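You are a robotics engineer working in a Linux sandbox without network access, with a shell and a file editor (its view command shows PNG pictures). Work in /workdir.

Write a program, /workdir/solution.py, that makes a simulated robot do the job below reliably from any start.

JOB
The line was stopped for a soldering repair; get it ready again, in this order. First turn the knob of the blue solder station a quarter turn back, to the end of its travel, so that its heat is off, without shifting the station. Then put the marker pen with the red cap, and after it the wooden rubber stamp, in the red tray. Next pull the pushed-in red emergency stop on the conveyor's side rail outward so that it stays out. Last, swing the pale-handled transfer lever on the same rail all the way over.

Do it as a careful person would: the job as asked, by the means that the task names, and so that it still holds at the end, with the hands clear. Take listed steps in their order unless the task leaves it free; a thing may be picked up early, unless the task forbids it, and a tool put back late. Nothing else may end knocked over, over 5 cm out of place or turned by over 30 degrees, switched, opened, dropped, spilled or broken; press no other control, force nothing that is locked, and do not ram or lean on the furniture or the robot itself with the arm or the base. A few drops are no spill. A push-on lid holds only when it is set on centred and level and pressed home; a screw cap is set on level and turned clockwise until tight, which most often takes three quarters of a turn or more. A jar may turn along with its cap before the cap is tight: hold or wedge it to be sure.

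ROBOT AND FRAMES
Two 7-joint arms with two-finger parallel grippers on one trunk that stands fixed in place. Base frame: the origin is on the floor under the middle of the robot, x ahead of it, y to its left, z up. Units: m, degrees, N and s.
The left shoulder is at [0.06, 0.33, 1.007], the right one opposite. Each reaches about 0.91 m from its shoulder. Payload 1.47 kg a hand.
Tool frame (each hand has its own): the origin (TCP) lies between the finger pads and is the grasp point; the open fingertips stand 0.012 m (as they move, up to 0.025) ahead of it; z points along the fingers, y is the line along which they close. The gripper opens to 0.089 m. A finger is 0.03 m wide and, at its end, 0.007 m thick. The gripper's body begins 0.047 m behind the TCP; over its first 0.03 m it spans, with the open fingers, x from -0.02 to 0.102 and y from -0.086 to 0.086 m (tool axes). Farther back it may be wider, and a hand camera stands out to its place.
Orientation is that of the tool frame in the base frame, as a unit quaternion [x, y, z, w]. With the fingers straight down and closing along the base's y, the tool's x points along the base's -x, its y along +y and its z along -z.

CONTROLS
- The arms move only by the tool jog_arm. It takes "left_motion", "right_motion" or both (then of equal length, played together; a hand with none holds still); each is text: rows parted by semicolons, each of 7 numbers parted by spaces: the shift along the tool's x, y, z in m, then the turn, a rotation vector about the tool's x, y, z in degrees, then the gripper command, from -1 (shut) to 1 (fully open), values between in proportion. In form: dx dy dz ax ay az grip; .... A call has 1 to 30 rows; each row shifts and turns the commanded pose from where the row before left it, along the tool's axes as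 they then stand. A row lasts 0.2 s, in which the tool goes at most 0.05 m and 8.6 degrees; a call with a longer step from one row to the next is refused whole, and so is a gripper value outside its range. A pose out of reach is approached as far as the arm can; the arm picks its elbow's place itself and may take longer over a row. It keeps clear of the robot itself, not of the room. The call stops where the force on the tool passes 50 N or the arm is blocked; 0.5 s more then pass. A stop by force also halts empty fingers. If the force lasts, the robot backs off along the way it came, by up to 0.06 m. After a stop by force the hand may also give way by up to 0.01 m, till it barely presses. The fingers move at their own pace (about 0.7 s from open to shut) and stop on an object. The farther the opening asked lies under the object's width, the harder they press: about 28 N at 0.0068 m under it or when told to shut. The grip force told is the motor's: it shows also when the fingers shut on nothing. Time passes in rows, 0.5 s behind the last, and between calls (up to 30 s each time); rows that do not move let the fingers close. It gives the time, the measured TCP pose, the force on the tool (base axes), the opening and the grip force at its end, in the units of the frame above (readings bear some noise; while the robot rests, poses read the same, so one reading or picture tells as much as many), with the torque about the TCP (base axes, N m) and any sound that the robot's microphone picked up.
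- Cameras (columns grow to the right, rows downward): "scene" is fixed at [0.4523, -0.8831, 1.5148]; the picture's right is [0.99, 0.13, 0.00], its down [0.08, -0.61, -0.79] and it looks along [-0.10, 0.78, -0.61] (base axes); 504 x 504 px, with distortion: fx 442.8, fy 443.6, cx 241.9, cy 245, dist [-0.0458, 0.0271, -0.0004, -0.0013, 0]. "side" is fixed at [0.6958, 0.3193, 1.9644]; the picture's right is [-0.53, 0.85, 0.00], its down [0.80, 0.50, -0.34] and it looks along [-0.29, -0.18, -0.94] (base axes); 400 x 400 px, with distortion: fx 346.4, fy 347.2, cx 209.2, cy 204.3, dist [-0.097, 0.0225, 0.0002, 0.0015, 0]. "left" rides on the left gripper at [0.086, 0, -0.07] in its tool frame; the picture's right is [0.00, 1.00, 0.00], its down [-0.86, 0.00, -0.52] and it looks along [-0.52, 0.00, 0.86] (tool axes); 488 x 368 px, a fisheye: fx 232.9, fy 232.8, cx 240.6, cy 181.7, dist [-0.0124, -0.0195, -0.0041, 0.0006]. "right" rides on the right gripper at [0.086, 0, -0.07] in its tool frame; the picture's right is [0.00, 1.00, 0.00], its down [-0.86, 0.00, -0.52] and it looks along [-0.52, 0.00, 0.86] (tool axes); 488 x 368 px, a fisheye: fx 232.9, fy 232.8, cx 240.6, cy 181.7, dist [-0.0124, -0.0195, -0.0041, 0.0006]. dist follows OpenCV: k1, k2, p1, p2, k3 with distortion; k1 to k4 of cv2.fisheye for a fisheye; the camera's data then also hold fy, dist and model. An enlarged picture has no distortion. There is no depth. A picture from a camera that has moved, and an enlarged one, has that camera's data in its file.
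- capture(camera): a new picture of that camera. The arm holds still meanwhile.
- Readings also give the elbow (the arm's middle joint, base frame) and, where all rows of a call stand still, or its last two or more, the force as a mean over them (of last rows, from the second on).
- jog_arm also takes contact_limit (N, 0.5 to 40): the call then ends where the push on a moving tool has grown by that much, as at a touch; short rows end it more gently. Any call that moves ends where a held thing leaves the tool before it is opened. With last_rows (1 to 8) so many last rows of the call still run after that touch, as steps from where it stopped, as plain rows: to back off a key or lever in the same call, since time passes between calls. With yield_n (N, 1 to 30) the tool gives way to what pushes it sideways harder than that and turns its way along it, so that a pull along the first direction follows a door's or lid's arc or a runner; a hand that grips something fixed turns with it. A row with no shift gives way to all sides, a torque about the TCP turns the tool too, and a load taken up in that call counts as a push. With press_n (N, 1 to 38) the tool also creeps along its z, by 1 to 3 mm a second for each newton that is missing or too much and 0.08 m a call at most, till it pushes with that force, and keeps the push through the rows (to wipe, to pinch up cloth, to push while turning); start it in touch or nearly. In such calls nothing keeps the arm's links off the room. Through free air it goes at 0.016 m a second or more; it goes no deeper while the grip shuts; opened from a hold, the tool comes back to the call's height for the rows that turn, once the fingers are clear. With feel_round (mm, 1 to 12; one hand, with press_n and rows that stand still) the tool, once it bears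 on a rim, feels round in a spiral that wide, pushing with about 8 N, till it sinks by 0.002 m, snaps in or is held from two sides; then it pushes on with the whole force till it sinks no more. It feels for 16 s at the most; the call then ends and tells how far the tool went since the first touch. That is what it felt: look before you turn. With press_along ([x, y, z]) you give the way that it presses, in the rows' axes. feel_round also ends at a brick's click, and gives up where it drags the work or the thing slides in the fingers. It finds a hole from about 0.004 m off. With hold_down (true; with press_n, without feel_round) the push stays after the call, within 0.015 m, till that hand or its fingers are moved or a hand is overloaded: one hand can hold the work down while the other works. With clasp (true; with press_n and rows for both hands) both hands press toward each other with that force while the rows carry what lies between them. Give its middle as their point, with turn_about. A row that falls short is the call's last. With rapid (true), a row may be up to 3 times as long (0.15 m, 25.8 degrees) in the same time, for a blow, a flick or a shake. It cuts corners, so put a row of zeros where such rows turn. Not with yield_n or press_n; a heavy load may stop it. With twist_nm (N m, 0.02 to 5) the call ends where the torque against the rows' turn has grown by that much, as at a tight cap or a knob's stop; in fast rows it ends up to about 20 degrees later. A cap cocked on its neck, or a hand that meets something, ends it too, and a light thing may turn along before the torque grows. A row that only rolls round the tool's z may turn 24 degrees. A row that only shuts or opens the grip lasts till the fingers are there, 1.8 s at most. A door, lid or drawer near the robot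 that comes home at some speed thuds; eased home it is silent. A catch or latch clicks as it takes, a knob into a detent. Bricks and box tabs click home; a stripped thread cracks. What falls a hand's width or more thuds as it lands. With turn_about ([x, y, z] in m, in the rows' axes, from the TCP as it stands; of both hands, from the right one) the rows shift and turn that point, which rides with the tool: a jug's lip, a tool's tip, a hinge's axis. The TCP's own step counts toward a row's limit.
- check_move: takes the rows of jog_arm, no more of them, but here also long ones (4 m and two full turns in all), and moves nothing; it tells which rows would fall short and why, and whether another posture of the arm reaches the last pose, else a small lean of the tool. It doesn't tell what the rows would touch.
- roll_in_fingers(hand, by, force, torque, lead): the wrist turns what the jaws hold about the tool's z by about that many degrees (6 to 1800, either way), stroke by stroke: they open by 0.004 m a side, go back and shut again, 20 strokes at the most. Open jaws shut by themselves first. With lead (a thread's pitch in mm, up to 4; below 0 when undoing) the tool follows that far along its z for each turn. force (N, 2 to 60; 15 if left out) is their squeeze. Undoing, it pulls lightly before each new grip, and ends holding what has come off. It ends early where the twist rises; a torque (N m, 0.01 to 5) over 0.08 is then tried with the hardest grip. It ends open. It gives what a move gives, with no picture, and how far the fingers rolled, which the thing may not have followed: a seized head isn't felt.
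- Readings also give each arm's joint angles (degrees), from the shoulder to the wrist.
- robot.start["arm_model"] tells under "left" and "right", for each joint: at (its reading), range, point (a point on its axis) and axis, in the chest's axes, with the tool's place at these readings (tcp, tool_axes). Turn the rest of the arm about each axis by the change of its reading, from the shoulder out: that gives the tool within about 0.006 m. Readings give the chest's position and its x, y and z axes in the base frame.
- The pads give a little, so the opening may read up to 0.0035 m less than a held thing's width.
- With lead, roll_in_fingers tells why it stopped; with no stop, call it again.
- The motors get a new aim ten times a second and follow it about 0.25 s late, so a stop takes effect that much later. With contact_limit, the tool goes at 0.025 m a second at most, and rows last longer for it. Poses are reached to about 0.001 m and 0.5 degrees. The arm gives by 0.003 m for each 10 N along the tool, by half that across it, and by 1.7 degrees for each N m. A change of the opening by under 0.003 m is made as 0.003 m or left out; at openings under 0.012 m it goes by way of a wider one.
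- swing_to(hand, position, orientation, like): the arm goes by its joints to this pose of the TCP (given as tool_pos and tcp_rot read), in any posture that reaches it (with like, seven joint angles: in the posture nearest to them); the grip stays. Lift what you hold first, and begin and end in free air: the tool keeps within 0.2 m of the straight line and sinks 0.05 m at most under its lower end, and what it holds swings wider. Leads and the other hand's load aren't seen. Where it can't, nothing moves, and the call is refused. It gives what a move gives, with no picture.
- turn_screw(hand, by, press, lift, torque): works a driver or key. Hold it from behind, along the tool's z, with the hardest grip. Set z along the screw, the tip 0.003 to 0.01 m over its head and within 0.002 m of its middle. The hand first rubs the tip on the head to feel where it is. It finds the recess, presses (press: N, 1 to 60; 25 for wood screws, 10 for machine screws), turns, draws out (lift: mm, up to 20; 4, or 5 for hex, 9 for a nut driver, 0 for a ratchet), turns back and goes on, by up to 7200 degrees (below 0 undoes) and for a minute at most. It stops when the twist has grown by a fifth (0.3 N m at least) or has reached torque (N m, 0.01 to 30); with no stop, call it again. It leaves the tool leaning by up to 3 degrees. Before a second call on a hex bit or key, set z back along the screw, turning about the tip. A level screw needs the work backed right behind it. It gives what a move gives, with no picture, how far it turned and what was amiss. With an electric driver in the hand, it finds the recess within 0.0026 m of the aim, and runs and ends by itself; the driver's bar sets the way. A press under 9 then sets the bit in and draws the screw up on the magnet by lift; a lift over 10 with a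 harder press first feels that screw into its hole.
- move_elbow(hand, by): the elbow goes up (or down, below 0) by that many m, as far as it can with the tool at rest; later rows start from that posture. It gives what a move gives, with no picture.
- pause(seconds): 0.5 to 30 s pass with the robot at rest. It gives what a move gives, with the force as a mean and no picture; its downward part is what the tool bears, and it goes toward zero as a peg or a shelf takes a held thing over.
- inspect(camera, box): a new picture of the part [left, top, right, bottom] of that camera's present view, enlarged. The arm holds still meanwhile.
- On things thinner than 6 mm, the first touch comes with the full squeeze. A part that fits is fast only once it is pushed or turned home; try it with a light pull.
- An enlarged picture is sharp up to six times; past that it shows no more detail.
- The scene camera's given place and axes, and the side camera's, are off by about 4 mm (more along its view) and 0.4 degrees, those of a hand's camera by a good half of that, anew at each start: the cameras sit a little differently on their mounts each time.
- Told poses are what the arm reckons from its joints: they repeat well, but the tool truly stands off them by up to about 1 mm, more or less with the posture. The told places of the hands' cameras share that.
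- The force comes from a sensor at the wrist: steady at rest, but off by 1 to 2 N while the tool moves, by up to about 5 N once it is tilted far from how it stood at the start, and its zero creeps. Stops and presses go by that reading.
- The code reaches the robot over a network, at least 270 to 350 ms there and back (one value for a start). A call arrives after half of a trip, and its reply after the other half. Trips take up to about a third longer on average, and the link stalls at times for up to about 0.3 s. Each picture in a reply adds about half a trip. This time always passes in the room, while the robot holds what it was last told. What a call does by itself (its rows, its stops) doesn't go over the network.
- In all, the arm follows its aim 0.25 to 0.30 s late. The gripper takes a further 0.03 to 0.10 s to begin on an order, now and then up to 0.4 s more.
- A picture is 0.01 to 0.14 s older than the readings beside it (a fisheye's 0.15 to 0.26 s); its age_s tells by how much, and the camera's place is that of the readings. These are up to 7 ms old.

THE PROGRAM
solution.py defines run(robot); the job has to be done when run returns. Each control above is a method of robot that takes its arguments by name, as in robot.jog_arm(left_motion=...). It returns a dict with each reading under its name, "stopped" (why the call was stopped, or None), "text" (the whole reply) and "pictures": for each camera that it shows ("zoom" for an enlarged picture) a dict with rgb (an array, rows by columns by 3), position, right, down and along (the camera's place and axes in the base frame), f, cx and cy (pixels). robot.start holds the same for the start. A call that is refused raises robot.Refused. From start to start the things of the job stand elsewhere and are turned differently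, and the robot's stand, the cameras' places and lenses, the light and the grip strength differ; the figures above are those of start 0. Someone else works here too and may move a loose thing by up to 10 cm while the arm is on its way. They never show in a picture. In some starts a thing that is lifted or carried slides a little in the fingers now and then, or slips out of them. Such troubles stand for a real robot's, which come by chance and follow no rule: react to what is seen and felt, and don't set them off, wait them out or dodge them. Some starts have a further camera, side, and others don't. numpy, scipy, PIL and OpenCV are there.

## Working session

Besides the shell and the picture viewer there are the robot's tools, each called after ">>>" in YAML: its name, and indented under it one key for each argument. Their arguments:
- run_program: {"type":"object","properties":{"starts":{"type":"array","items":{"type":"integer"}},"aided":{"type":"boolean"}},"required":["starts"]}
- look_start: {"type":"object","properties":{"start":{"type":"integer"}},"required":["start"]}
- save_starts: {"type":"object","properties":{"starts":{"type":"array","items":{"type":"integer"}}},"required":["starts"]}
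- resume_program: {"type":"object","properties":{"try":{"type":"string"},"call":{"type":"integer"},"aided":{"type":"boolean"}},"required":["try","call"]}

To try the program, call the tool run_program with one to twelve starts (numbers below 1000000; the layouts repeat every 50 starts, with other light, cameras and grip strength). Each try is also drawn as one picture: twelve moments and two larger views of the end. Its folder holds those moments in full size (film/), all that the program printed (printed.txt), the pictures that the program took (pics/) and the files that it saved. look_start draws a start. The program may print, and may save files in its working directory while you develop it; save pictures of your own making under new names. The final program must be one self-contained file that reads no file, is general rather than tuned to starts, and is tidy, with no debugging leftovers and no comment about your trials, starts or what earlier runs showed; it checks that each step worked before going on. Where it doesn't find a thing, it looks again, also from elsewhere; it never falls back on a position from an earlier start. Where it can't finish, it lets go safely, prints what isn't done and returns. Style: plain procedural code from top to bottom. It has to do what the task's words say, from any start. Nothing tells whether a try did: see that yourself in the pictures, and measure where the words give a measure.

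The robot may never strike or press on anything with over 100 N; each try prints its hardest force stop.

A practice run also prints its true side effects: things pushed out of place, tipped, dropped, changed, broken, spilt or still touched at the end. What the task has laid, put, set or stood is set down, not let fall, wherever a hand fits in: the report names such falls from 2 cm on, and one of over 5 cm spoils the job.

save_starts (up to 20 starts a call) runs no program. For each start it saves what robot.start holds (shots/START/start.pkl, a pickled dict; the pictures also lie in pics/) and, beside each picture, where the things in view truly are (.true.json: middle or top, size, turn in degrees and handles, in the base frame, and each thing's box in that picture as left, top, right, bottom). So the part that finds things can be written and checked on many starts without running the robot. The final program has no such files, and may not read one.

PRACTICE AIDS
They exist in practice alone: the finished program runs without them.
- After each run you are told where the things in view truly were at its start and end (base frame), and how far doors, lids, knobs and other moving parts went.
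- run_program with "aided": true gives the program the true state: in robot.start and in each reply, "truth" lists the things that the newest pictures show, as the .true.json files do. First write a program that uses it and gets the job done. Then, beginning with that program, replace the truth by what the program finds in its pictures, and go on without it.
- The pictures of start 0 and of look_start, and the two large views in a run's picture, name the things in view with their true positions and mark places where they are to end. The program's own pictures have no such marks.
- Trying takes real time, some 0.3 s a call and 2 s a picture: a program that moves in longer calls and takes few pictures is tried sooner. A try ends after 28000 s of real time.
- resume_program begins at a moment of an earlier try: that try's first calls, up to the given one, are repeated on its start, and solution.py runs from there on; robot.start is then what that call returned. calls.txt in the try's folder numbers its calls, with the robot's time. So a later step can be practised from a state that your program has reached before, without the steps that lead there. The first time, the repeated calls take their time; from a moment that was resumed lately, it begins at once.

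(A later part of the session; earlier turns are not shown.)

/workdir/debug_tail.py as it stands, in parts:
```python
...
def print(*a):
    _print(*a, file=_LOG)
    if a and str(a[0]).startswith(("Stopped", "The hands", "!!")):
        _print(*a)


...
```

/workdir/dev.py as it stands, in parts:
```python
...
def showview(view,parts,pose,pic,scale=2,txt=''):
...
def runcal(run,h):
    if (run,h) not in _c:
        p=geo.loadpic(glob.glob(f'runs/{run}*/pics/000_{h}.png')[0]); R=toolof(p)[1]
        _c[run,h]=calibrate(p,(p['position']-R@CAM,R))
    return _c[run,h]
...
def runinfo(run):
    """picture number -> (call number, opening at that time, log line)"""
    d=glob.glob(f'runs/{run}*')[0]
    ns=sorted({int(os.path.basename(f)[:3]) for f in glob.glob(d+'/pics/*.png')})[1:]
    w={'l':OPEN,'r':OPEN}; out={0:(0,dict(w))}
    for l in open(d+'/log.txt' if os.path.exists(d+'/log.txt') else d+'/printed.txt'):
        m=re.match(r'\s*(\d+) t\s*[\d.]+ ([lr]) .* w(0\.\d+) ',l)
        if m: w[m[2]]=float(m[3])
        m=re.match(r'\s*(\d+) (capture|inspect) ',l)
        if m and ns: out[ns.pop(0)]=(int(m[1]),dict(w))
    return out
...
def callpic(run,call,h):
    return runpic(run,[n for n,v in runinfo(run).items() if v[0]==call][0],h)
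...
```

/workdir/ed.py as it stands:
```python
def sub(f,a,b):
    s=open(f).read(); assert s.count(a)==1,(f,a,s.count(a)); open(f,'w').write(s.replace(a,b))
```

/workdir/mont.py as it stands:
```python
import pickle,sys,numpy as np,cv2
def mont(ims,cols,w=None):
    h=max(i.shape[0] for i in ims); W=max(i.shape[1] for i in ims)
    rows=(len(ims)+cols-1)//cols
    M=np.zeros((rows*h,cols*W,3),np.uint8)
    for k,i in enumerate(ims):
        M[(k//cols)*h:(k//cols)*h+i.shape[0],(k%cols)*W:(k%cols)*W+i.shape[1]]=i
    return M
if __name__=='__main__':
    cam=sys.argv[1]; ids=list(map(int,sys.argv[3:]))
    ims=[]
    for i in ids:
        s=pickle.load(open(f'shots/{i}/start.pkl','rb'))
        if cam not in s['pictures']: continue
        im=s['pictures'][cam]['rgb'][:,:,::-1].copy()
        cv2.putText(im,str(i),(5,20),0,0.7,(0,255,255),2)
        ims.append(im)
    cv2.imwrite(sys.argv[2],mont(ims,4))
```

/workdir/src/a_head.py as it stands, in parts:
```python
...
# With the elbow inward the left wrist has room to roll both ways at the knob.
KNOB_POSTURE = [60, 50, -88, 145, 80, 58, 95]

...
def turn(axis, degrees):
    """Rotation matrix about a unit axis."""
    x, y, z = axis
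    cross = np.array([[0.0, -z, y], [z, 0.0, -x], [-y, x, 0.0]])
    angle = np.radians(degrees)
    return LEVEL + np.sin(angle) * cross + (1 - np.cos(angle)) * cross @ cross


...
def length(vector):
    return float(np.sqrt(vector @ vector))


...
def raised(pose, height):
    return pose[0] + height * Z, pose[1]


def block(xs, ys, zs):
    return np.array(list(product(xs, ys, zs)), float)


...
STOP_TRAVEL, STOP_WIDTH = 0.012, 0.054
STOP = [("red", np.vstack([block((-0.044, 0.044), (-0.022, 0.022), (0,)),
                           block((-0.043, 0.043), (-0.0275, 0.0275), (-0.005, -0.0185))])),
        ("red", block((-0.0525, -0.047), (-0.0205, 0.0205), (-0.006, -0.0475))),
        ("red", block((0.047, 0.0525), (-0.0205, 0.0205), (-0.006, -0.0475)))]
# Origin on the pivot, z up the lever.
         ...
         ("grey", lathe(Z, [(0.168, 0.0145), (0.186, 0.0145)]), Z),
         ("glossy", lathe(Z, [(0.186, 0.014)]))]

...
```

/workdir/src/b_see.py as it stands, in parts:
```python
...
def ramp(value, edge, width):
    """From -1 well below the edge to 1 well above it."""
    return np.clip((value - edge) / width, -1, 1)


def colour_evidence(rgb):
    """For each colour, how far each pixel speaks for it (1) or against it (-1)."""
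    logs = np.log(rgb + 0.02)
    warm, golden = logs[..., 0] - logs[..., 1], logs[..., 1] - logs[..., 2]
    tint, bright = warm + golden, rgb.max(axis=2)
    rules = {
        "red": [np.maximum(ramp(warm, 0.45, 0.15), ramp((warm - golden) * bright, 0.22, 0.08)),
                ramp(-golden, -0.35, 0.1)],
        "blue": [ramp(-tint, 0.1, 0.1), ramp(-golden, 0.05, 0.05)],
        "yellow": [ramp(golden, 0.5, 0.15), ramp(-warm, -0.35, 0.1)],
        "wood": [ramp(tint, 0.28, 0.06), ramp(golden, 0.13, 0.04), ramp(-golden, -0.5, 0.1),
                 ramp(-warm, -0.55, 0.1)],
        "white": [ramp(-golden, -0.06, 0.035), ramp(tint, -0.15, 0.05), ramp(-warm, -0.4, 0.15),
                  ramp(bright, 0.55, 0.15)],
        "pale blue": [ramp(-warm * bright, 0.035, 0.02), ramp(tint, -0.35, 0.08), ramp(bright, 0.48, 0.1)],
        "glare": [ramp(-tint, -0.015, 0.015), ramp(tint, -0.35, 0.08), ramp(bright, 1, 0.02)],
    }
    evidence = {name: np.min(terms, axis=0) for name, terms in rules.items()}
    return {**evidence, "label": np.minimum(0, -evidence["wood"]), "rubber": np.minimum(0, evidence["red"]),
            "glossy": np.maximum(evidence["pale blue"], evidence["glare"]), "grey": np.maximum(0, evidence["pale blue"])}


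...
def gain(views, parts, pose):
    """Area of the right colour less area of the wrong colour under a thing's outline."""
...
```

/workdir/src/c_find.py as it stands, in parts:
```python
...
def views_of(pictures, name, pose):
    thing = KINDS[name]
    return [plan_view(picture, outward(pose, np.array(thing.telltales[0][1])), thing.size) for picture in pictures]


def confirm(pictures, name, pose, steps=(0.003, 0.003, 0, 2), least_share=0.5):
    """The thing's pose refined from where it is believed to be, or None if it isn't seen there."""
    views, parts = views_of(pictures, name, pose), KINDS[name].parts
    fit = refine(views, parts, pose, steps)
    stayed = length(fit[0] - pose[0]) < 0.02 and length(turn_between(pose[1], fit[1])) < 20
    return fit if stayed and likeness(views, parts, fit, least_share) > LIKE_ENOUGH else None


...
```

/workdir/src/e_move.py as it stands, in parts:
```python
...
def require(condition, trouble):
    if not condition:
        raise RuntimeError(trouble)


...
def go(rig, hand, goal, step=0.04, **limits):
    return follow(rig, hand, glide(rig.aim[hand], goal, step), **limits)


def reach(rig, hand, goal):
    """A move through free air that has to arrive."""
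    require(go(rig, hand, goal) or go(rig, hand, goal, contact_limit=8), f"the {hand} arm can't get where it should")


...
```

```bash
cd /workdir && cat > lg.sh <<'E'
#!/bin/sh
# lg.sh run from to
sed -n "/$2/,/$3/p" runs/$1/log.txt | grep -v "solder station None\| capture \|settle NOT" | sed 's/<put_in_tray//; s/<put_[a-z]*_in_tray//; s/jog_a //; s/ STOPPED stopped in row/ STOP/; s/(left hand): //; s/(right hand): //; s/the force on the tool changed by as much.*as far[a-z ,;]*/touch /; s/the commanded pose is now the measured one//' | if [ "$4" = j ]; then cat; else sed 's/ J\[[^]]*\]//'; fi | cut -c1-240
E
chmod +x lg.sh; ./lg.sh 010_start50 "Done: put the stamp" "XXX" j; for s in 56 57; do echo == $s;  ./lg.sh 010_start$s "Done: turn" "Done: put the stamp" | grep -v "confirm .*like 0.[789]"; done
```

```text
Done: put the stamp in the tray
 53 t121.9 r swing r1 swing<measure<pull_stop p[0.35, -0.3297, 1.0654] F[-0.1, 0.2, 0.3] w0.0888 J[6, -36, 2, 133, -9, 85, 98]
       spot emergency stop [ 0.3515 -0.4293  0.7852] yaw 90.0 err [1.5 0.7] like 1.00
 55 t125.5 r r10 measure<pull_stop p[0.3516, -0.4547, 0.8509] F[-0.2, 0.0, 0.8] w0.0888 J[9, -11, -45, 146, 15, 56, 46]
       confirm emergency stop [ 0.351  -0.4284  0.7842] yaw 90.0 err [1.  1.6] like 0.97
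       confirm emergency stop [ 0.351  -0.4284  0.7845] yaw 90.0 err [1.  1.6] like 0.97
 57 t127.8 r r1 reach<pull_stop p[0.3504, -0.4454, 0.8321] F[-0.3, -0.1, 0.6] w0.0748 J[10, -8, -45, 148, 19, 53, 43]
 58 t131.0 r r11 pull_stop p[0.3512, -0.4284, 0.7956] F[-0.1, -0.5, 1.1] w0.0748 J[13, -2, -44, 151, 28, 47, 37]
 59 t132.7 r r2 set_fingers<pull_stop p[0.3503, -0.4279, 0.7954] F[-4.8, -0.8, 4.5] w0.0540 J[13, -2, -44, 151, 28, 48, 37]
 60 t135.2 r r8 pull_stop p[0.3501, -0.4281, 0.8076] F[-0.7, -2.1, -11.0] w0.0540 J[12, -5, -44, 151, 24, 49, 41] heard: click TRUTH stop=[[0.35, -0.43, 0.786], -0.0]
 61 t137.6 r r2 set_fingers<pull_stop p[0.3501, -0.4281, 0.8077] F[-0.2, -0.2, 0.7] w0.0756 J[12, -5, -44, 151, 24, 49, 41]
 62 t138.9 r r2 reach<pull_stop p[0.3514, -0.455, 0.8538] F[-1.0, -0.5, 0.9] w0.0756 J[8, -11, -44, 146, 16, 57, 46]
       confirm emergency stop [ 0.351  -0.4284  0.7942] yaw 90.0 err [1.  1.6] like 0.94
 64 t140.8 r r1 reach<pull_stop p[0.3513, -0.4458, 0.8478] F[-0.3, 0.1, 0.6] w0.0756 J[9, -11, -43, 148, 16, 55, 46]
 65 t142.0 r r1 reach<pull_stop p[0.3513, -0.4446, 0.8441] F[-0.7, 0.1, 0.6] w0.0756 J[9, -11, -43, 148, 17, 55, 46]
 66 t145.2 r r11 pull_stop p[0.3513, -0.4277, 0.8083] F[-0.2, -0.2, 0.7] w0.0756 J[12, -5, -43, 151, 24, 48, 40]
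 67 t147.3 r r2 set_fingers<pull_stop p[0.35, -0.4275, 0.8081] F[-4.5, 0.2, 1.5] w0.0540 J[12, -5, -43, 151, 24, 49, 40] TRUTH stop=[[0.35, -0.43, 0.786], 0.0002]
 68 t149.1 r r3 pull_stop p[0.3501, -0.4275, 0.8083] F[-4.2, -0.9, 2.1] w0.0540 J[12, -5, -43, 151, 24, 49, 41] STOP 3 touch TRUTH stop=[[0.35, -0.43, 0.786], 0.0001]
 69 t151.3 r r2 set_fingers<pull_stop p[0.35, -0.4275, 0.8083] F[-0.2, 0.0, 0.5] w0.0756 J[12, -5, -43, 151, 24, 49, 41] TRUTH stop=[[0.35, -0.43, 0.786], 0.0]
 70 t152.6 r r2 reach<pull_stop p[0.3521, -0.4551, 0.8506] F[-0.3, 0.2, 0.3] w0.0756 J[8, -10, -44, 146, 16, 57, 45]
       confirm emergency stop [ 0.351  -0.4284  0.7872] yaw 90.0 err [1.  1.6] like 0.91
 72 t154.3 r r1 reach<pull_stop p[0.3512, -0.4457, 0.8319] F[-0.1, 0.0, 0.6] w0.0756 J[9, -8, -43, 148, 19, 53, 43]
 73 t157.6 r r11 pull_stop p[0.3518, -0.4287, 0.7952] F[-0.4, -0.1, 0.5] w0.0756 J[12, -2, -42, 151, 28, 47, 37]
 74 t159.7 r r2 set_fingers<pull_stop p[0.3499, -0.4288, 0.795] F[-5.2, -0.8, 2.7] w0.0540 J[11, -2, -42, 151, 28, 47, 37] TRUTH stop=[[0.35, -0.43, 0.786], 0.0004]
 75 t161.5 r r7 pull_stop p[0.3499, -0.4288, 0.7953] F[-3.5, -0.7, 0.5] w0.0540 J[11, -2, -42, 151, 28, 47, 37] STOP 5 touch TRUTH stop=[[0.35, -0.43, 0.786], 0.0001]
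 76 t163.2 r r2 set_fingers<pull_stop p[0.3519, -0.4287, 0.7953] F[-0.3, -0.1, 0.3] w0.0751 J[11, -1, -42, 151, 28, 47, 37]
 77 t164.8 r r3 reach<pull_stop p[0.3533, -0.4548, 0.8511] F[-0.1, -0.4, 0.2] w0.0751 J[7, -10, -43, 146, 16, 57, 45]
       confirm emergency stop [ 0.351  -0.4284  0.7937] yaw 90.0 err [1.  1.6] like 0.89
 79 t166.5 r r1 reach<pull_stop p[0.3528, -0.4451, 0.8477] F[-0.3, 0.0, 0.1] w0.0756 J[8, -10, -42, 147, 17, 56, 46]
 80 t169.7 r r11 pull_stop p[0.353, -0.4281, 0.8111] F[-0.5, -0.2, 0.4] w0.0756 J[10, -5, -41, 150, 24, 49, 41]
 81 t171.5 r r2 set_fingers<pull_stop p[0.3501, -0.4283, 0.8104] F[-8.5, 0.0, 4.9] w0.0540 J[10, -5, -42, 150, 24, 50, 40] TRUTH stop=[[0.35, -0.43, 0.786], 0.0004]
 82 t173.3 r r3 pull_stop p[0.3501, -0.4282, 0.8108] F[-4.1, 0.9, 0.9] w0.0540 J[10, -5, -42, 150, 24, 50, 41] STOP 3 touch TRUTH stop=[[0.35, -0.43, 0.786], 0.0001]
 83 t175.2 r r2 set_fingers<pull_stop p[0.35, -0.4282, 0.8108] F[-0.4, 0.0, 0.5] w0.0756 J[10, -5, -42, 150, 24, 50, 41] TRUTH stop=[[0.35, -0.43, 0.786], 0.0]
 84 t176.7 r r2 reach<pull_stop p[0.3538, -0.4548, 0.8512] F[-0.3, 0.1, 0.6] w0.0756 J[7, -10, -42, 146, 17, 56, 45]
       confirm emergency stop [ 0.351  -0.4284  0.7947] yaw 90.0 err [1.  1.6] like 0.92
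Done: pull the emergency stop out
 86 t180.1 r r9 reach<withdraw<swing p[0.3521, -0.5545, 1.0662] F[0.0, -0.5, 0.7] w0.0883 J[1, -11, -45, 109, 11, 96, 47]
 87 t182.4 r swing r1 swing<measure<swing_lever p[0.3659, -0.2061, 1.065] F[0.0, 0.4, 0.4] w0.0883 J[20, -29, 1, 128, 0, 81, 111]
       spot lever [ 0.3391 -0.2083  0.7002] yaw 3.0 err [1.1 1.7] like 0.92
 89 t184.9 r r5 measure<swing_lever p[0.3391, -0.2082, 0.9585] F[0.0, 0.6, 0.3] w0.0883 J[20, -33, 3, 148, 2, 65, 112]
       confirm lever [ 0.3392 -0.2089  0.7005] yaw 3.6 err [1.2 1.1] like 0.91
 91 t187.6 r r5 reach<swing_lever p[0.3395, -0.1897, 0.9095] F[-0.4, 0.2, 0.2] w0.0583 J[18, -15, 21, 142, -15, 69, 135]
 92 t191.0 r r12 swing_lever p[0.3391, -0.2098, 0.8688] F[-0.1, 0.2, 0.3] w0.0583 J[16, -13, 20, 148, -18, 61, 136]
 93 t192.8 r r2 set_fingers<swing_lever p[0.3381, -0.2085, 0.8688] F[-2.4, 0.4, 0.3] w0.0293 J[16, -13, 20, 147, -18, 61, 137]
 94 t197.1 r r17 swing_lever p[0.338, -0.0894, 0.821] F[-4.2, 1.6, 2.4] w0.0293 J[22, 10, 28, 132, -23, 62, 156] TRUTH lever=[[0.338, -0.126, 0.789], 43.2]
 95 t200.4 r r14 swing_lever p[0.3381, -0.0754, 0.8061] F[-4.4, 0.5, 3.8] w0.0293 J[24, 14, 28, 130, -25, 61, 159] STOP 12 touch : click TRUTH lever=[[0.338, -0.116, 0.778], 50.0]
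 96 t202.3 r r2 set_fingers<swing_lever p[0.3381, -0.0754, 0.8061] F[-0.5, 0.4, 0.1] w0.0588 J[24, 14, 28, 130, -25, 61, 159]
 97 t204.5 r r6 reach<withdraw<swing_lever p[0.3387, -0.0167, 0.9337] F[-0.5, 0.0, 0.1] w0.0588 J[28, 10, 30, 111, -18, 83, 154]
       lever_angle 50
 99 t206.7 r r3 reach<withdraw<swing_lever p[0.3391, 0.0065, 0.9843] F[-0.2, 0.2, 0.3] w0.0588 J[30, 12, 31, 100, -18, 92, 154]
100 t207.9 r r1 reach<withdraw<swing_lever p[0.3372, 0.0084, 0.9849] F[-0.2, 0.1, 0.2] w0.0588 J[30, 12, 31, 100, -18, 92, 155]
Done: swing the lever over
== 56
Done: turn the heat off
 21 t 47.5 l r10 reach<withdraw<swing p[0.2882, 0.5944, 1.0662] F[-0.5, 1.6, -0.3] w0.0887
 22 t 52.1 l swing r1 swing p[0.5237, 0.2057, 1.0656] F[-0.3, 0.8, -0.4] w0.0887 TRUTH tray=[[0.805, 0.14, 0.79], -161.0, 0]
       confirm tray [0.808  0.1414 0.7654] yaw 19.0 err [3.  1.4] like 1.00
       plan tilt 20 twist -7 at [0.7863 0.1395 0.7995] in tray [-0.0212  0.0052  0.0341]
 24 t 56.9 l r13 travel<pick p[0.3459, 0.2627, 0.9175] F[0.0, 0.2, -0.4] w0.0412 TRUTH tray=[[0.805, 0.14, 0.769], -161.0]
       confirm tray None like -1.00
       spot tray None
       spot marker [0.3973 0.263  0.7744] yaw 179.0 err [-0.7 -0. ] like 0.90
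       confirm stamp None like -1.00
       spot stamp None
       plan tilt 20 twist -7 at [0.7863 0.1395 0.7995] in tray [-0.0212  0.0052  0.0341]
 26 t 60.0 l r6 travel<pick p[0.3725, 0.2632, 0.8421] F[-0.5, -0.1, -0.4] w0.0412
 28 t 65.2 l r20 close_in<pick p[0.3901, 0.2629, 0.7926] F[-1.2, 0.6, 1.4] w0.0412 STOP 18 touch TRUTH tray=[[0.805, 0.14, 0.79], -161.0, 0]
 29 t 66.4 l r1 close_in<pick p[0.3896, 0.2631, 0.7961] F[-0.1, -0.2, -0.5] w0.0412
 30 t 68.0 l r2 set_fingers<pick p[0.3897, 0.2632, 0.7961] F[-0.3, 0.4, -0.5] w0.0167 TRUTH pen=[[0.398, 0.264, 0.774], 179.0, 1]
       plan tilt 20 twist -7 at [0.7869 0.139  0.8001] in tray [-0.0208  0.0046  0.0351]
 31 t 72.1 l r25 travel<deliver p[0.6056, 0.1962, 0.8938] F[0.0, 0.5, 0.0] w0.0000 STOP 15 the held thing left the tool;  heard: thud TRUTH pen=[[0.558, 0.213, 0.774], 171.0, 0]
 32 t 73.6 l r2 set_fingers<let_go p[0.6056, 0.1965, 0.8938] F[-0.2, 0.2, -0.3] w0.0301
 33 t 74.8 l r1 reach<withdraw<let_go p[0.5971, 0.1987, 0.9148] F[-0.6, 0.8, -0.1] w0.0301
       confirm tray None like -1.00
       spot tray None
       spot marker [0.5579 0.2131 0.774 ] yaw 171.0 err [-0.1  0.1] like 0.92
       plan tilt 20 twist -7 at [0.7863 0.1395 0.7991] in tray [-0.0212  0.0052  0.0341]
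 35 t 78.2 l r7 travel<pick p[0.5059, 0.2215, 0.9167] F[-0.3, 0.4, -0.2] w0.0409
       confirm tray None like -1.00
       spot tray None
       spot marker [0.5584 0.213  0.774 ] yaw 170.5 err [ 0.4 -0. ] like 0.94
       plan tilt 20 twist -7 at [0.7863 0.1395 0.7991] in tray [-0.0212  0.0052  0.0341]
 37 t 81.2 l r6 travel<pick p[0.5341, 0.2167, 0.8417] F[-0.1, 0.6, -0.1] w0.0409
 39 t 86.5 l r20 close_in<pick p[0.5508, 0.2144, 0.7928] F[-0.4, 0.3, 0.1] w0.0409 STOP 18 touch 
 40 t 87.6 l r1 close_in<pick p[0.5506, 0.2146, 0.7958] F[-0.3, 0.2, -0.2] w0.0409
 41 t 89.3 l r2 set_fingers<pick p[0.5507, 0.2146, 0.7957] F[-0.1, 0.3, -0.4] w0.0167 TRUTH pen=[[0.559, 0.215, 0.774], 171.0, 2]
       plan tilt 20 twist -7 at [0.7867 0.1396 0.8003] in tray [-0.0207  0.0052  0.035 ]
 42 t 94.0 l r18 travel<deliver p[0.7859, 0.1395, 0.8663] F[0.0, 0.6, -1.6] w0.0167 TRUTH pen=[[0.794, 0.138, 0.841], 159.0, 1]
       look IN HAND off by (tool axes) [-0.1 -1.9  2.4] yaw 159 vs 159.0 tilt 1
 44 t 98.6 l r15 lower<deliver p[0.7838, 0.1385, 0.8087] F[-0.4, 0.7, -0.4] w0.0167 TRUTH pen=[[0.792, 0.137, 0.784], 159.0, 1]
 45 t101.1 l r9 lower<deliver p[0.7843, 0.1386, 0.8026] F[-0.1, 0.4, 0.7] w0.0167 STOP 8 touch TRUTH pen=[[0.792, 0.137, 0.778], 159.0, 0]
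 46 t102.6 l r2 set_fingers<let_go p[0.7843, 0.1386, 0.8027] F[-0.3, 0.8, -0.4] w0.0295
 47 t104.5 l r5 reach<withdraw<let_go p[0.7453, 0.1541, 0.9153] F[-0.2, 0.6, -0.4] w0.0295
       spot marker [0.7916 0.1365 0.7783] yaw 159.0 err [-0.4 -0.5] like 0.93
Done: put the marker in the tray
       plan tilt 36 twist 0 at [0.8468 0.169  0.8324] in tray [0.0475 0.0135 0.067 ]
 49 t108.7 l r11 travel<pick p[0.6245, 0.0106, 0.9331] F[-0.3, 1.3, -0.4] w0.0547
       spot stamp [ 0.6976 -0.0205  0.7653] yaw -55.5 err [0.6 0.5] like 0.91
       plan tilt 36 twist 0 at [0.8466 0.1699 0.8324] in tray [0.0475 0.0135 0.067 ]
 51 t112.4 l r5 travel<pick p[0.6678, -0.0064, 0.869] F[-0.4, 1.4, -0.1] w0.0547
 53 t116.4 l r12 close_in<pick p[0.6942, -0.0195, 0.8274] F[-0.3, 1.4, -0.4] w0.0547
 54 t117.9 l r2 set_fingers<pick p[0.6942, -0.0194, 0.8277] F[-0.3, 1.2, -0.1] w0.0317 TRUTH stamp=[[0.697, -0.021, 0.804], -54.0, 0]
       plan tilt 36 twist 0 at [0.8466 0.1699 0.8324] in tray [0.0475 0.0135 0.067 ]
 55 t122.1 l r16 travel<deliver p[0.8466, 0.1693, 0.8983] F[-0.3, 0.9, -0.9] w0.0317 TRUTH stamp=[[0.85, 0.169, 0.874], -42.0, 0]
       look IN HAND off by (tool axes) [ 0.9 -0.3 -0.3] yaw -42 vs -42.0 tilt 0
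       confirm tray [0.8063 0.1403 0.7653] yaw 18.6 err [1.3 0.3] like -1.00
 57 t126.8 l r15 lower<deliver p[0.8464, 0.1682, 0.8402] F[-0.3, 1.1, -0.9] w0.0317 TRUTH stamp=[[0.849, 0.168, 0.816], -42.0, 0]
 58 t129.7 l r11 lower<deliver p[0.8469, 0.1678, 0.8317] F[0.2, 0.9, -0.1] w0.0317 STOP 10 touch TRUTH stamp=[[0.85, 0.167, 0.808], -42.0, 0]
 59 t131.2 l r2 set_fingers<let_go p[0.8464, 0.1686, 0.8318] F[-0.1, 0.8, -0.2] w0.0439 TRUTH stamp=[[0.85, 0.167, 0.807], -42.0, 0]
 60 t132.9 l r4 reach<withdraw<let_go p[0.7866, 0.1799, 0.9149] F[-0.5, 0.7, -0.6] w0.0439
       spot stamp [0.8494 0.1672 0.7693] yaw -41.5 err [-0.6  0.2] like 0.92
 62 t136.3 l r7 reach<withdraw<swing p[0.6801, 0.2017, 1.0648] F[-0.4, 0.5, -0.6] w0.0439
 63 t138.7 l swing r1 swing p[0.5907, 0.4729, 1.0651] F[-0.1, 0.3, -0.6] w0.0439 TRUTH tray=[[0.805, 0.14, 0.769], -161.0]
Done: put the stamp in the tray
== 57
Done: turn the heat off
 21 t 47.6 l r10 reach<withdraw<swing p[0.2909, 0.5959, 1.0663] F[0.3, -0.4, 0.5] w0.0884
 22 t 52.1 l swing r1 swing p[0.5238, 0.2054, 1.0655] F[-0.3, -0.7, 0.0] w0.0884 TRUTH tray=[[0.617, 0.113, 0.79], -62.0, 0]
       plan tilt 0 twist -19 at [0.6098 0.1042 0.796 ] in tray [-0.001   0.0118  0.0305]
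 24 t 56.7 l r12 travel<pick p[0.4174, 0.1535, 0.9222] F[0.2, 0.0, 0.5] w0.0408
       confirm tray None like -1.00
       spot tray None
       spot marker [0.4165 0.1539 0.7745] yaw 4.0 err [ 0.5 -0.1] like 0.90
       plan tilt 0 twist -19 at [0.6098 0.1042 0.796 ] in tray [-0.001   0.0118  0.0305]
 26 t 59.8 l r6 travel<pick p[0.4165, 0.1542, 0.8418] F[0.0, -0.2, 0.5] w0.0408
 28 t 64.9 l r20 close_in<pick p[0.4176, 0.1536, 0.789] F[0.3, 0.0, 1.0] w0.0408 STOP 18 touch 
 29 t 66.0 l r1 close_in<pick p[0.4178, 0.1537, 0.7922] F[0.1, 0.1, 0.6] w0.0408
 30 t 67.6 l r2 set_fingers<pick p[0.4178, 0.1536, 0.7921] F[0.2, -0.1, 0.5] w0.0167 TRUTH pen=[[0.416, 0.153, 0.774], 3.0, 1]
       plan tilt 0 twist -19 at [0.6092 0.1044 0.7965] in tray [-0.0005  0.0122  0.0314]
 31 t 71.1 l r16 travel<deliver p[0.5675, 0.1149, 0.8879] F[0.2, -0.1, 0.2] w0.0000 STOP 12 the held thing left the tool;  TRUTH pen=[[0.438, 0.037, 0.774], -33.0, 18] stamp=[[0.428, -0.002, 0.803], -9.0, 0]
 32 t 72.8 l r2 set_fingers<let_go p[0.5674, 0.1148, 0.8881] F[0.0, 0.3, 0.3] w0.0299
 33 t 74.2 l r2 reach<withdraw<let_go p[0.5671, 0.1147, 0.9156] F[0.2, 0.0, 0.0] w0.0299
       confirm tray [0.6171 0.1118 0.7651] yaw 118.2 err [ 0.1 -1.2] like 1.00
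       spot marker [0.4393 0.0361 0.7741] yaw -33.0 err [ 1.3 -0.9] like 0.92
       plan tilt 28 twist -28 at [0.6048 0.1377 0.7997] in tray [ 0.0286 -0.0015  0.0346]
 35 t 78.3 l r11 travel<pick p[0.3619, 0.0868, 0.9106] F[0.3, -0.6, 0.3] w0.0408
       confirm tray [0.6191 0.1133 0.7651] yaw 118.7 err [2.1 0.3] like 1.00
       spot marker [0.4395 0.0364 0.7741] yaw -32.5 err [ 1.5 -0.6] like 0.94
       plan tilt 37 twist -48 at [0.5846 0.1343 0.8018] in tray [0.035  0.0201 0.0367]
 37 t 81.8 l r6 travel<pick p[0.3841, 0.0717, 0.8361] F[-0.1, -0.7, 0.6] w0.0408
 39 t 87.1 l r20 close_in<pick p[0.4099, 0.0558, 0.7928] F[-0.3, -0.5, 1.0] w0.0408 STOP 19 touch 
 40 t 88.2 l r1 close_in<pick p[0.4098, 0.0559, 0.7957] F[-0.2, -0.9, 0.6] w0.0408
 41 t 90.0 l r2 set_fingers<pick p[0.4099, 0.0557, 0.7959] F[-0.2, -1.0, 0.6] w0.0167 TRUTH pen=[[0.438, 0.037, 0.775], -33.0, 19]
       plan tilt 37 twist -48 at [0.584  0.1345 0.8013] in tray [0.0355 0.0206 0.0366]
 42 t 94.9 l r16 travel<deliver p[0.5844, 0.1351, 0.8674] F[0.6, -0.4, 1.3] w0.0167 TRUTH pen=[[0.596, 0.104, 0.847], -61.0, 29]
       look IN HAND off by (tool axes) [-1.8  1.8 -3.2] yaw -61 vs -61.0 tilt 29
 44 t 99.7 l r15 lower<deliver p[0.5838, 0.1309, 0.8097] F[0.1, -0.4, 1.4] w0.0167 TRUTH pen=[[0.596, 0.1, 0.789], -61.0, 29]
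 45 t102.0 l r7 lower<deliver p[0.5839, 0.1308, 0.8012] F[0.3, -0.4, 1.3] w0.0167 TRUTH pen=[[0.596, 0.1, 0.781], -61.0, 29]
 46 t103.6 l r2 set_fingers<let_go p[0.5838, 0.1308, 0.8003] F[0.4, -0.3, 1.7] w0.0296 TRUTH pen=[[0.592, 0.098, 0.778], -61.0, 0] tray=[[0.618, 0.113, 0.79], -62.0, 0]
 47 t105.8 l r6 reach<withdraw<let_go p[0.5609, 0.214, 0.9145] F[0.1, -0.4, 1.4] w0.0296
       spot marker [0.5952 0.0957 0.7777] yaw -61.5 err [ 3.2 -2.3] like 0.97
Done: put the marker in the tray
       plan tilt 0 twist 46 at [0.6274 0.1464 0.8327] in tray [ 0.03  -0.024  0.068]
 49 t111.5 l r18 travel<pick p[0.4324, -0.0026, 0.9589] F[-0.2, 0.3, 0.8] w0.0547
       confirm marker [0.5916 0.0992 0.7777] yaw -57.5 err [-0.4  1.2] like 0.67
       spot stamp [ 0.4283 -0.0033  0.7647] yaw -10.0 err [ 0.3 -1.3] like 0.85
       plan tilt 0 twist 46 at [0.6255 0.1489 0.8327] in tray [ 0.03  -0.024  0.068]
 51 t115.6 l r6 travel<pick p[0.4285, -0.0028, 0.879] F[0.0, -0.3, 0.8] w0.0547
 53 t119.9 l r13 close_in<pick p[0.4293, -0.0006, 0.829] F[0.1, 0.0, 0.4] w0.0547
 54 t121.9 l r2 set_fingers<pick p[0.4293, -0.0007, 0.8293] F[0.3, 0.0, 0.7] w0.0316 TRUTH stamp=[[0.43, -0.002, 0.803], -9.0, 0]
       plan tilt 0 twist 46 at [0.6255 0.1489 0.8327] in tray [ 0.03  -0.024  0.068]
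 55 t128.8 l r29 travel<deliver p[0.6259, 0.1502, 0.8989] F[-0.1, -0.1, 0.2] w0.0316 TRUTH stamp=[[0.628, 0.152, 0.874], 118.0, 0]
       look IN HAND off by (tool axes) [ 2.7 -0.6 -0.1] yaw 118 vs 118.0 tilt 0
 57 t133.5 l r15 lower<deliver p[0.6266, 0.1503, 0.8402] F[-0.1, -0.1, 0.2] w0.0316 TRUTH stamp=[[0.629, 0.152, 0.815], 118.0, 0]
 58 t136.0 l r11 lower<deliver p[0.6271, 0.1502, 0.8329] F[0.1, -0.1, 0.6] w0.0316 STOP 8 touch TRUTH stamp=[[0.629, 0.152, 0.808], 118.0, 0]
 59 t137.5 l r2 set_fingers<let_go p[0.6271, 0.1502, 0.8329] F[0.0, 0.0, 0.3] w0.0439 TRUTH stamp=[[0.629, 0.152, 0.807], 118.0, 0]
 60 t139.2 l r4 reach<withdraw<let_go p[0.6269, 0.1499, 0.9148] F[-0.2, 0.2, 0.1] w0.0439
       spot stamp [0.6277 0.1491 0.7687] yaw 116.5 err [-1.3 -2.9] like 0.87
 62 t142.6 l r6 reach<withdraw<swing p[0.6266, 0.15, 1.0652] F[-0.2, 0.1, 0.3] w0.0439
 63 t145.5 l swing r1 swing p[0.5916, 0.4714, 1.0649] F[-0.3, -0.7, 0.0] w0.0439 TRUTH tray=[[0.618, 0.113, 0.769], -62.0]
Done: put the stamp in the tray
```

```bash
cd /workdir && cat > t8.py <<'E'
from dev import *
ims=[]
run='010_start50'
for call in (56,63,71):
    p=callpic(run,call,'right')
    pose=(np.array([0.351,-0.4284,0.7842]),turn(Z,90))
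    v=views_of([p],'emergency stop',pose)
    print([round(gain(v,STOP,raised(pose,d/1000))*1e4,1) for d in range(-4,18,1)])
    ims.append(np.hstack([cv2.resize(p['rgb'][:,:,::-1],None,fx=400/368,fy=400/368),showview(v[0],STOP,raised(pose,0.012*(call>56)),p)]))
cv2.imwrite('v/a.png',np.vstack(ims))
E
python t8.py; for d in runs/009* runs/010*; do f=$d/log.txt; [ -f $f ] || f=$d/printed.txt; echo $d $(grep "confirm emerg" $f | sed 's/\].*//' | awk '{print $NF}' | tr '\n' ' '); done
```

```text
[65.3, 66.2, 67.5, 67.1, 68.3, 67.6, 66.2, 63.6, 61.2, 59.5, 57.0, 53.8, 52.0, 49.4, 47.6, 44.2, 41.0, 38.7, 35.9, 32.1, 29.6, 26.3]
[60.7, 62.3, 63.6, 65.2, 67.6, 68.7, 69.7, 71.8, 73.5, 74.6, 75.1, 77.8, 78.1, 78.2, 78.0, 78.4, 77.9, 74.7, 73.6, 71.3, 68.0, 64.5]
[59.8, 60.3, 61.1, 62.2, 62.9, 63.1, 62.8, 64.0, 63.9, 63.2, 63.8, 64.0, 63.4, 62.1, 61.6, 60.7, 58.8, 57.3, 55.1, 52.0, 48.4, 45.6]
runs/009_start10 0.7846 0.7861 0.7964
runs/009_start11 0.7862 0.7857 0.7982
runs/009_start12
runs/009_start13 0.7856 0.7856 0.7974
runs/009_start14 0.7849 0.7839 0.7964
runs/009_start15 0.7869 0.7869 0.7984
runs/009_start16 0.7852 0.7847 0.7969
runs/009_start17 0.7851 0.7859 0.7974
runs/009_start18 0.7863 0.7853 0.7983
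runs/009_start19
runs/009_start5 0.7849 0.7839 0.7974
runs/009_start9 0.7856 0.7851 0.7978
runs/010_start10 0.7851 0.7851 0.7968
runs/010_start11 0.7857 0.786 0.7972
runs/010_start12 0.7873 0.7871 0.7981
runs/010_start19 0.7865 0.785 0.7975
runs/010_start5 0.7854 0.7859 0.7974
runs/010_start50 0.7842 0.7845 0.7942 0.7872 0.7937 0.7947
runs/010_start51 0.7851 0.7848 0.7966
runs/010_start52 0.785 0.785 0.7965
runs/010_start53
runs/010_start54 0.7846 0.7841 0.7961
runs/010_start56 0.7853 0.7856 0.7966
runs/010_start57 0.7864 0.7862 0.7982
```

View /workdir/v/a.png

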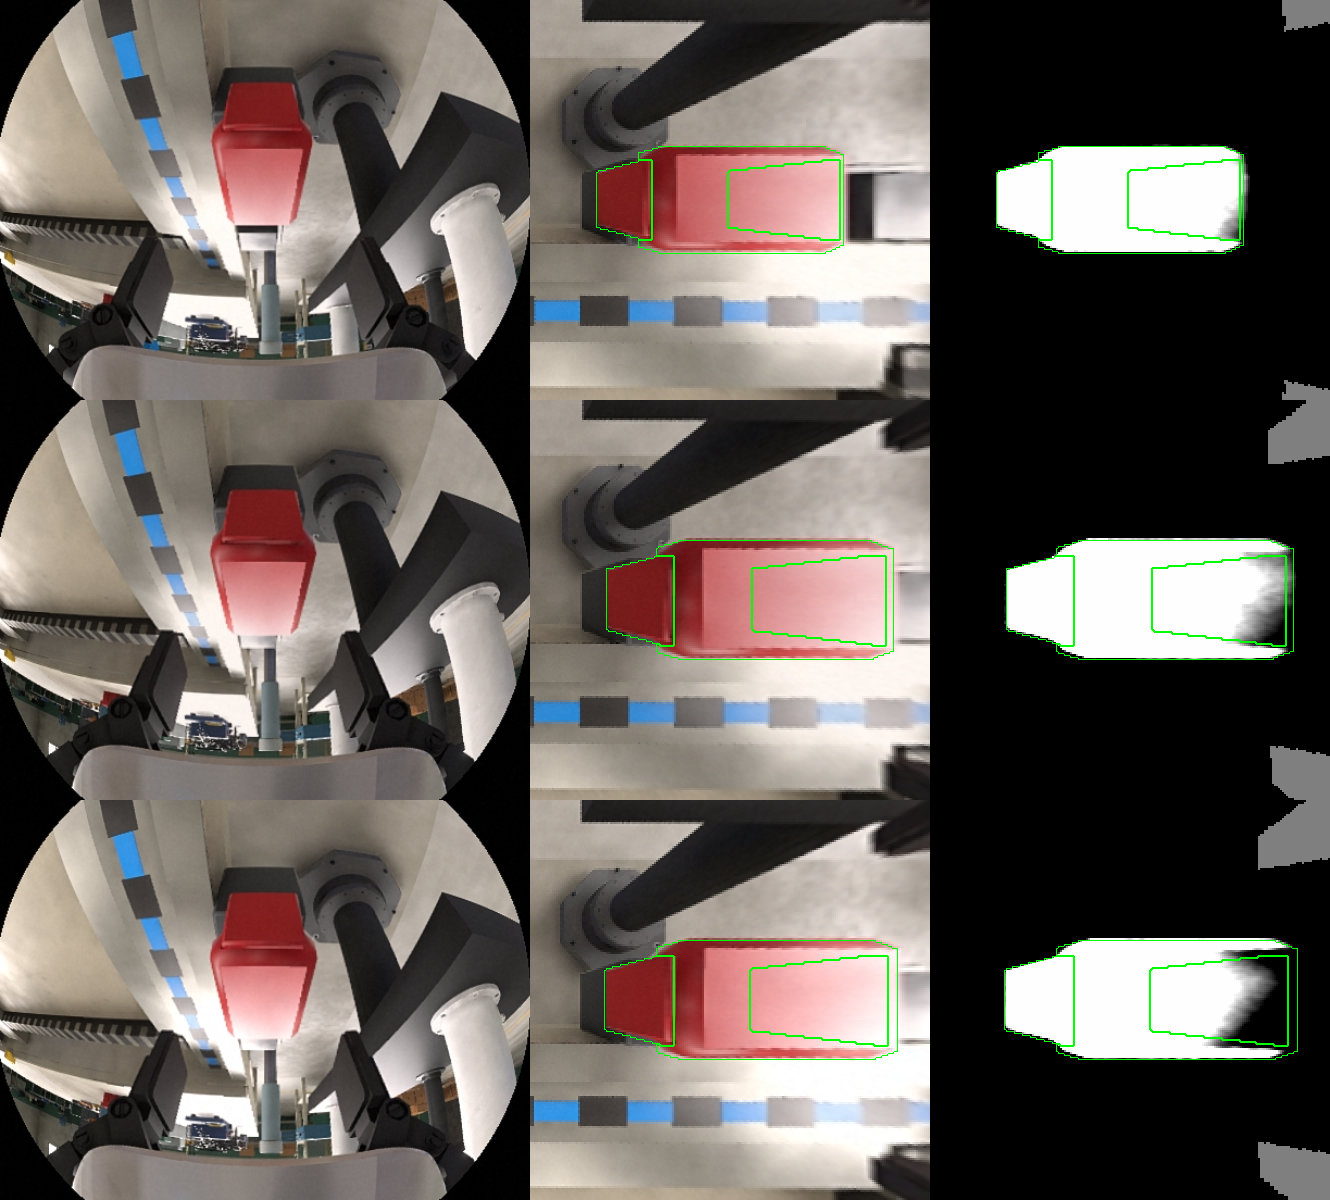

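```bash
cd /workdir && python - <<'E'
from ed import sub
sub('src/b_see.py','''    return {**evidence, "label": np.minimum(0, -evidence["wood"]), "rubber": np.minimum(0, evidence["red"]),
            "glossy": np.maximum(evidence["pale blue"], evidence["glare"]), "grey": np.maximum(0, evidence["pale blue"])}
''','''    evidence["label"] = np.minimum(0, -evidence["wood"])
    evidence["rubber"] = np.minimum(0, evidence["red"])
    evidence["glossy red"] = np.maximum(evidence["red"], np.minimum(0, ramp(rgb.min(axis=2), 0.9, 0.1)))
    evidence["glossy blue"] = np.maximum(evidence["pale blue"], evidence["glare"])
    evidence["grey"] = np.maximum(0, evidence["pale blue"])
    return evidence
''')
sub('src/a_head.py','("glossy", lathe','("glossy blue", lathe')
sub('src/a_head.py','''STOP = [("red", np.vstack([block((-0.044, 0.044), (-0.022, 0.022), (0,)),
                           block((-0.043, 0.043), (-0.0275, 0.0275), (-0.005, -0.0185))])),
        ("red", block((-0.0525, -0.047), (-0.0205, 0.0205), (-0.006, -0.0475))),
        ("red", block((0.047, 0.0525), (-0.0205, 0.0205), (-0.006, -0.0475)))]''','''STOP = [("glossy red", np.vstack([block((-0.044, 0.044), (-0.022, 0.022), (0,)),
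                                  block((-0.043, 0.043), (-0.0275, 0.0275), (-0.005, -0.0185))])),
        ("glossy red", block((-0.0525, -0.047), (-0.0205, 0.0205), (-0.006, -0.0475))),
        ("glossy red", block((0.047, 0.0525), (-0.0205, 0.0205), (-0.006, -0.0475)))]''')
sub('src/a_head.py','KNOB_POSTURE = [60, 50, -88, 145, 80, 58, 95]','KNOB_POSTURE = [59, 66, -137, 131, 55, 103, 94]')
sub('src/e_move.py','''    """A move through free air that has to arrive."""
    require(go(rig, hand, goal) or go(rig, hand, goal, contact_limit=8), f"the {hand} arm can't get where it should")
''','''    """A move through free air that has to end at or close to its goal."""
    if not go(rig, hand, goal):
        go(rig, hand, goal, contact_limit=8)
    require(length(goal[0] - rig.aim[hand][0]) < 0.015, f"the {hand} arm can't get where it should")
''')
E
cat > t9.py <<'E'
from dev import *
for d in sorted(glob.glob('runs/009*')+glob.glob('runs/01*')):
    run=os.path.basename(d); f=d+'/log.txt' if os.path.exists(d+'/log.txt') else d+'/printed.txt'
    t=open(f).read()
    calls=[int(c) for c in re.findall(r'(\d+) capture look<(?:measure<)?pull_stop',t)]
    if not calls: continue
    mm=re.search(r'confirm emergency stop \[(.*?)\] yaw ([-\d.]+)',t); pose=(np.array(mm[1].split(),float),turn(Z,float(mm[2])))
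    hs=[confirm([callpic(run+'/'*0 if False else run+'',c,'right')],'emergency stop',pose,(0,0,0.004,0)) for c in calls] if len(glob.glob(f'runs/{run}*'))==1 or True else []
    print(run,['%.1f'%((h[0][2]-hs[0][0][2])*1000) if h else None for h in hs],'%.4f'%hs[0][0][2])
E
sed -i "s#glob.glob(f'runs/{run}\*')\[0\]#f'runs/{run}'#; s#runs/{run}\*/pics#runs/{run}/pics#g" dev.py; python t9.py
```

```text
009_start10 ['0.0', '12.7'] 0.7853
009_start11 ['0.0', '13.5'] 0.7850
009_start13 ['0.0', '13.0'] 0.7846
009_start14 ['0.0', '13.5'] 0.7852
009_start15 ['0.0', '11.7'] 0.7857
009_start16 ['0.0', '13.5'] 0.7850
009_start17 ['0.0', '11.5'] 0.7846
009_start18 ['0.0', '12.8'] 0.7853
009_start5 ['0.0', '13.5'] 0.7839
009_start9 ['0.0', '12.2'] 0.7856
010_start10 ['0.0', '13.2'] 0.7851
010_start11 ['0.0', '11.5'] 0.7842
010_start12 ['0.0', '12.2'] 0.7858
010_start19 ['0.0', '15.7'] 0.7863
010_start5 ['0.0', '11.5'] 0.7859
010_start50 ['0.0', '13.3', '13.0', '13.0', '13.0'] 0.7847
010_start51 ['0.0', '13.5'] 0.7851
010_start52 ['0.0', '12.0'] 0.7858
010_start54 ['0.0', '15.2'] 0.7843
010_start56 ['0.0', '12.2'] 0.7855
010_start57 ['0.0', '11.8'] 0.7856
```

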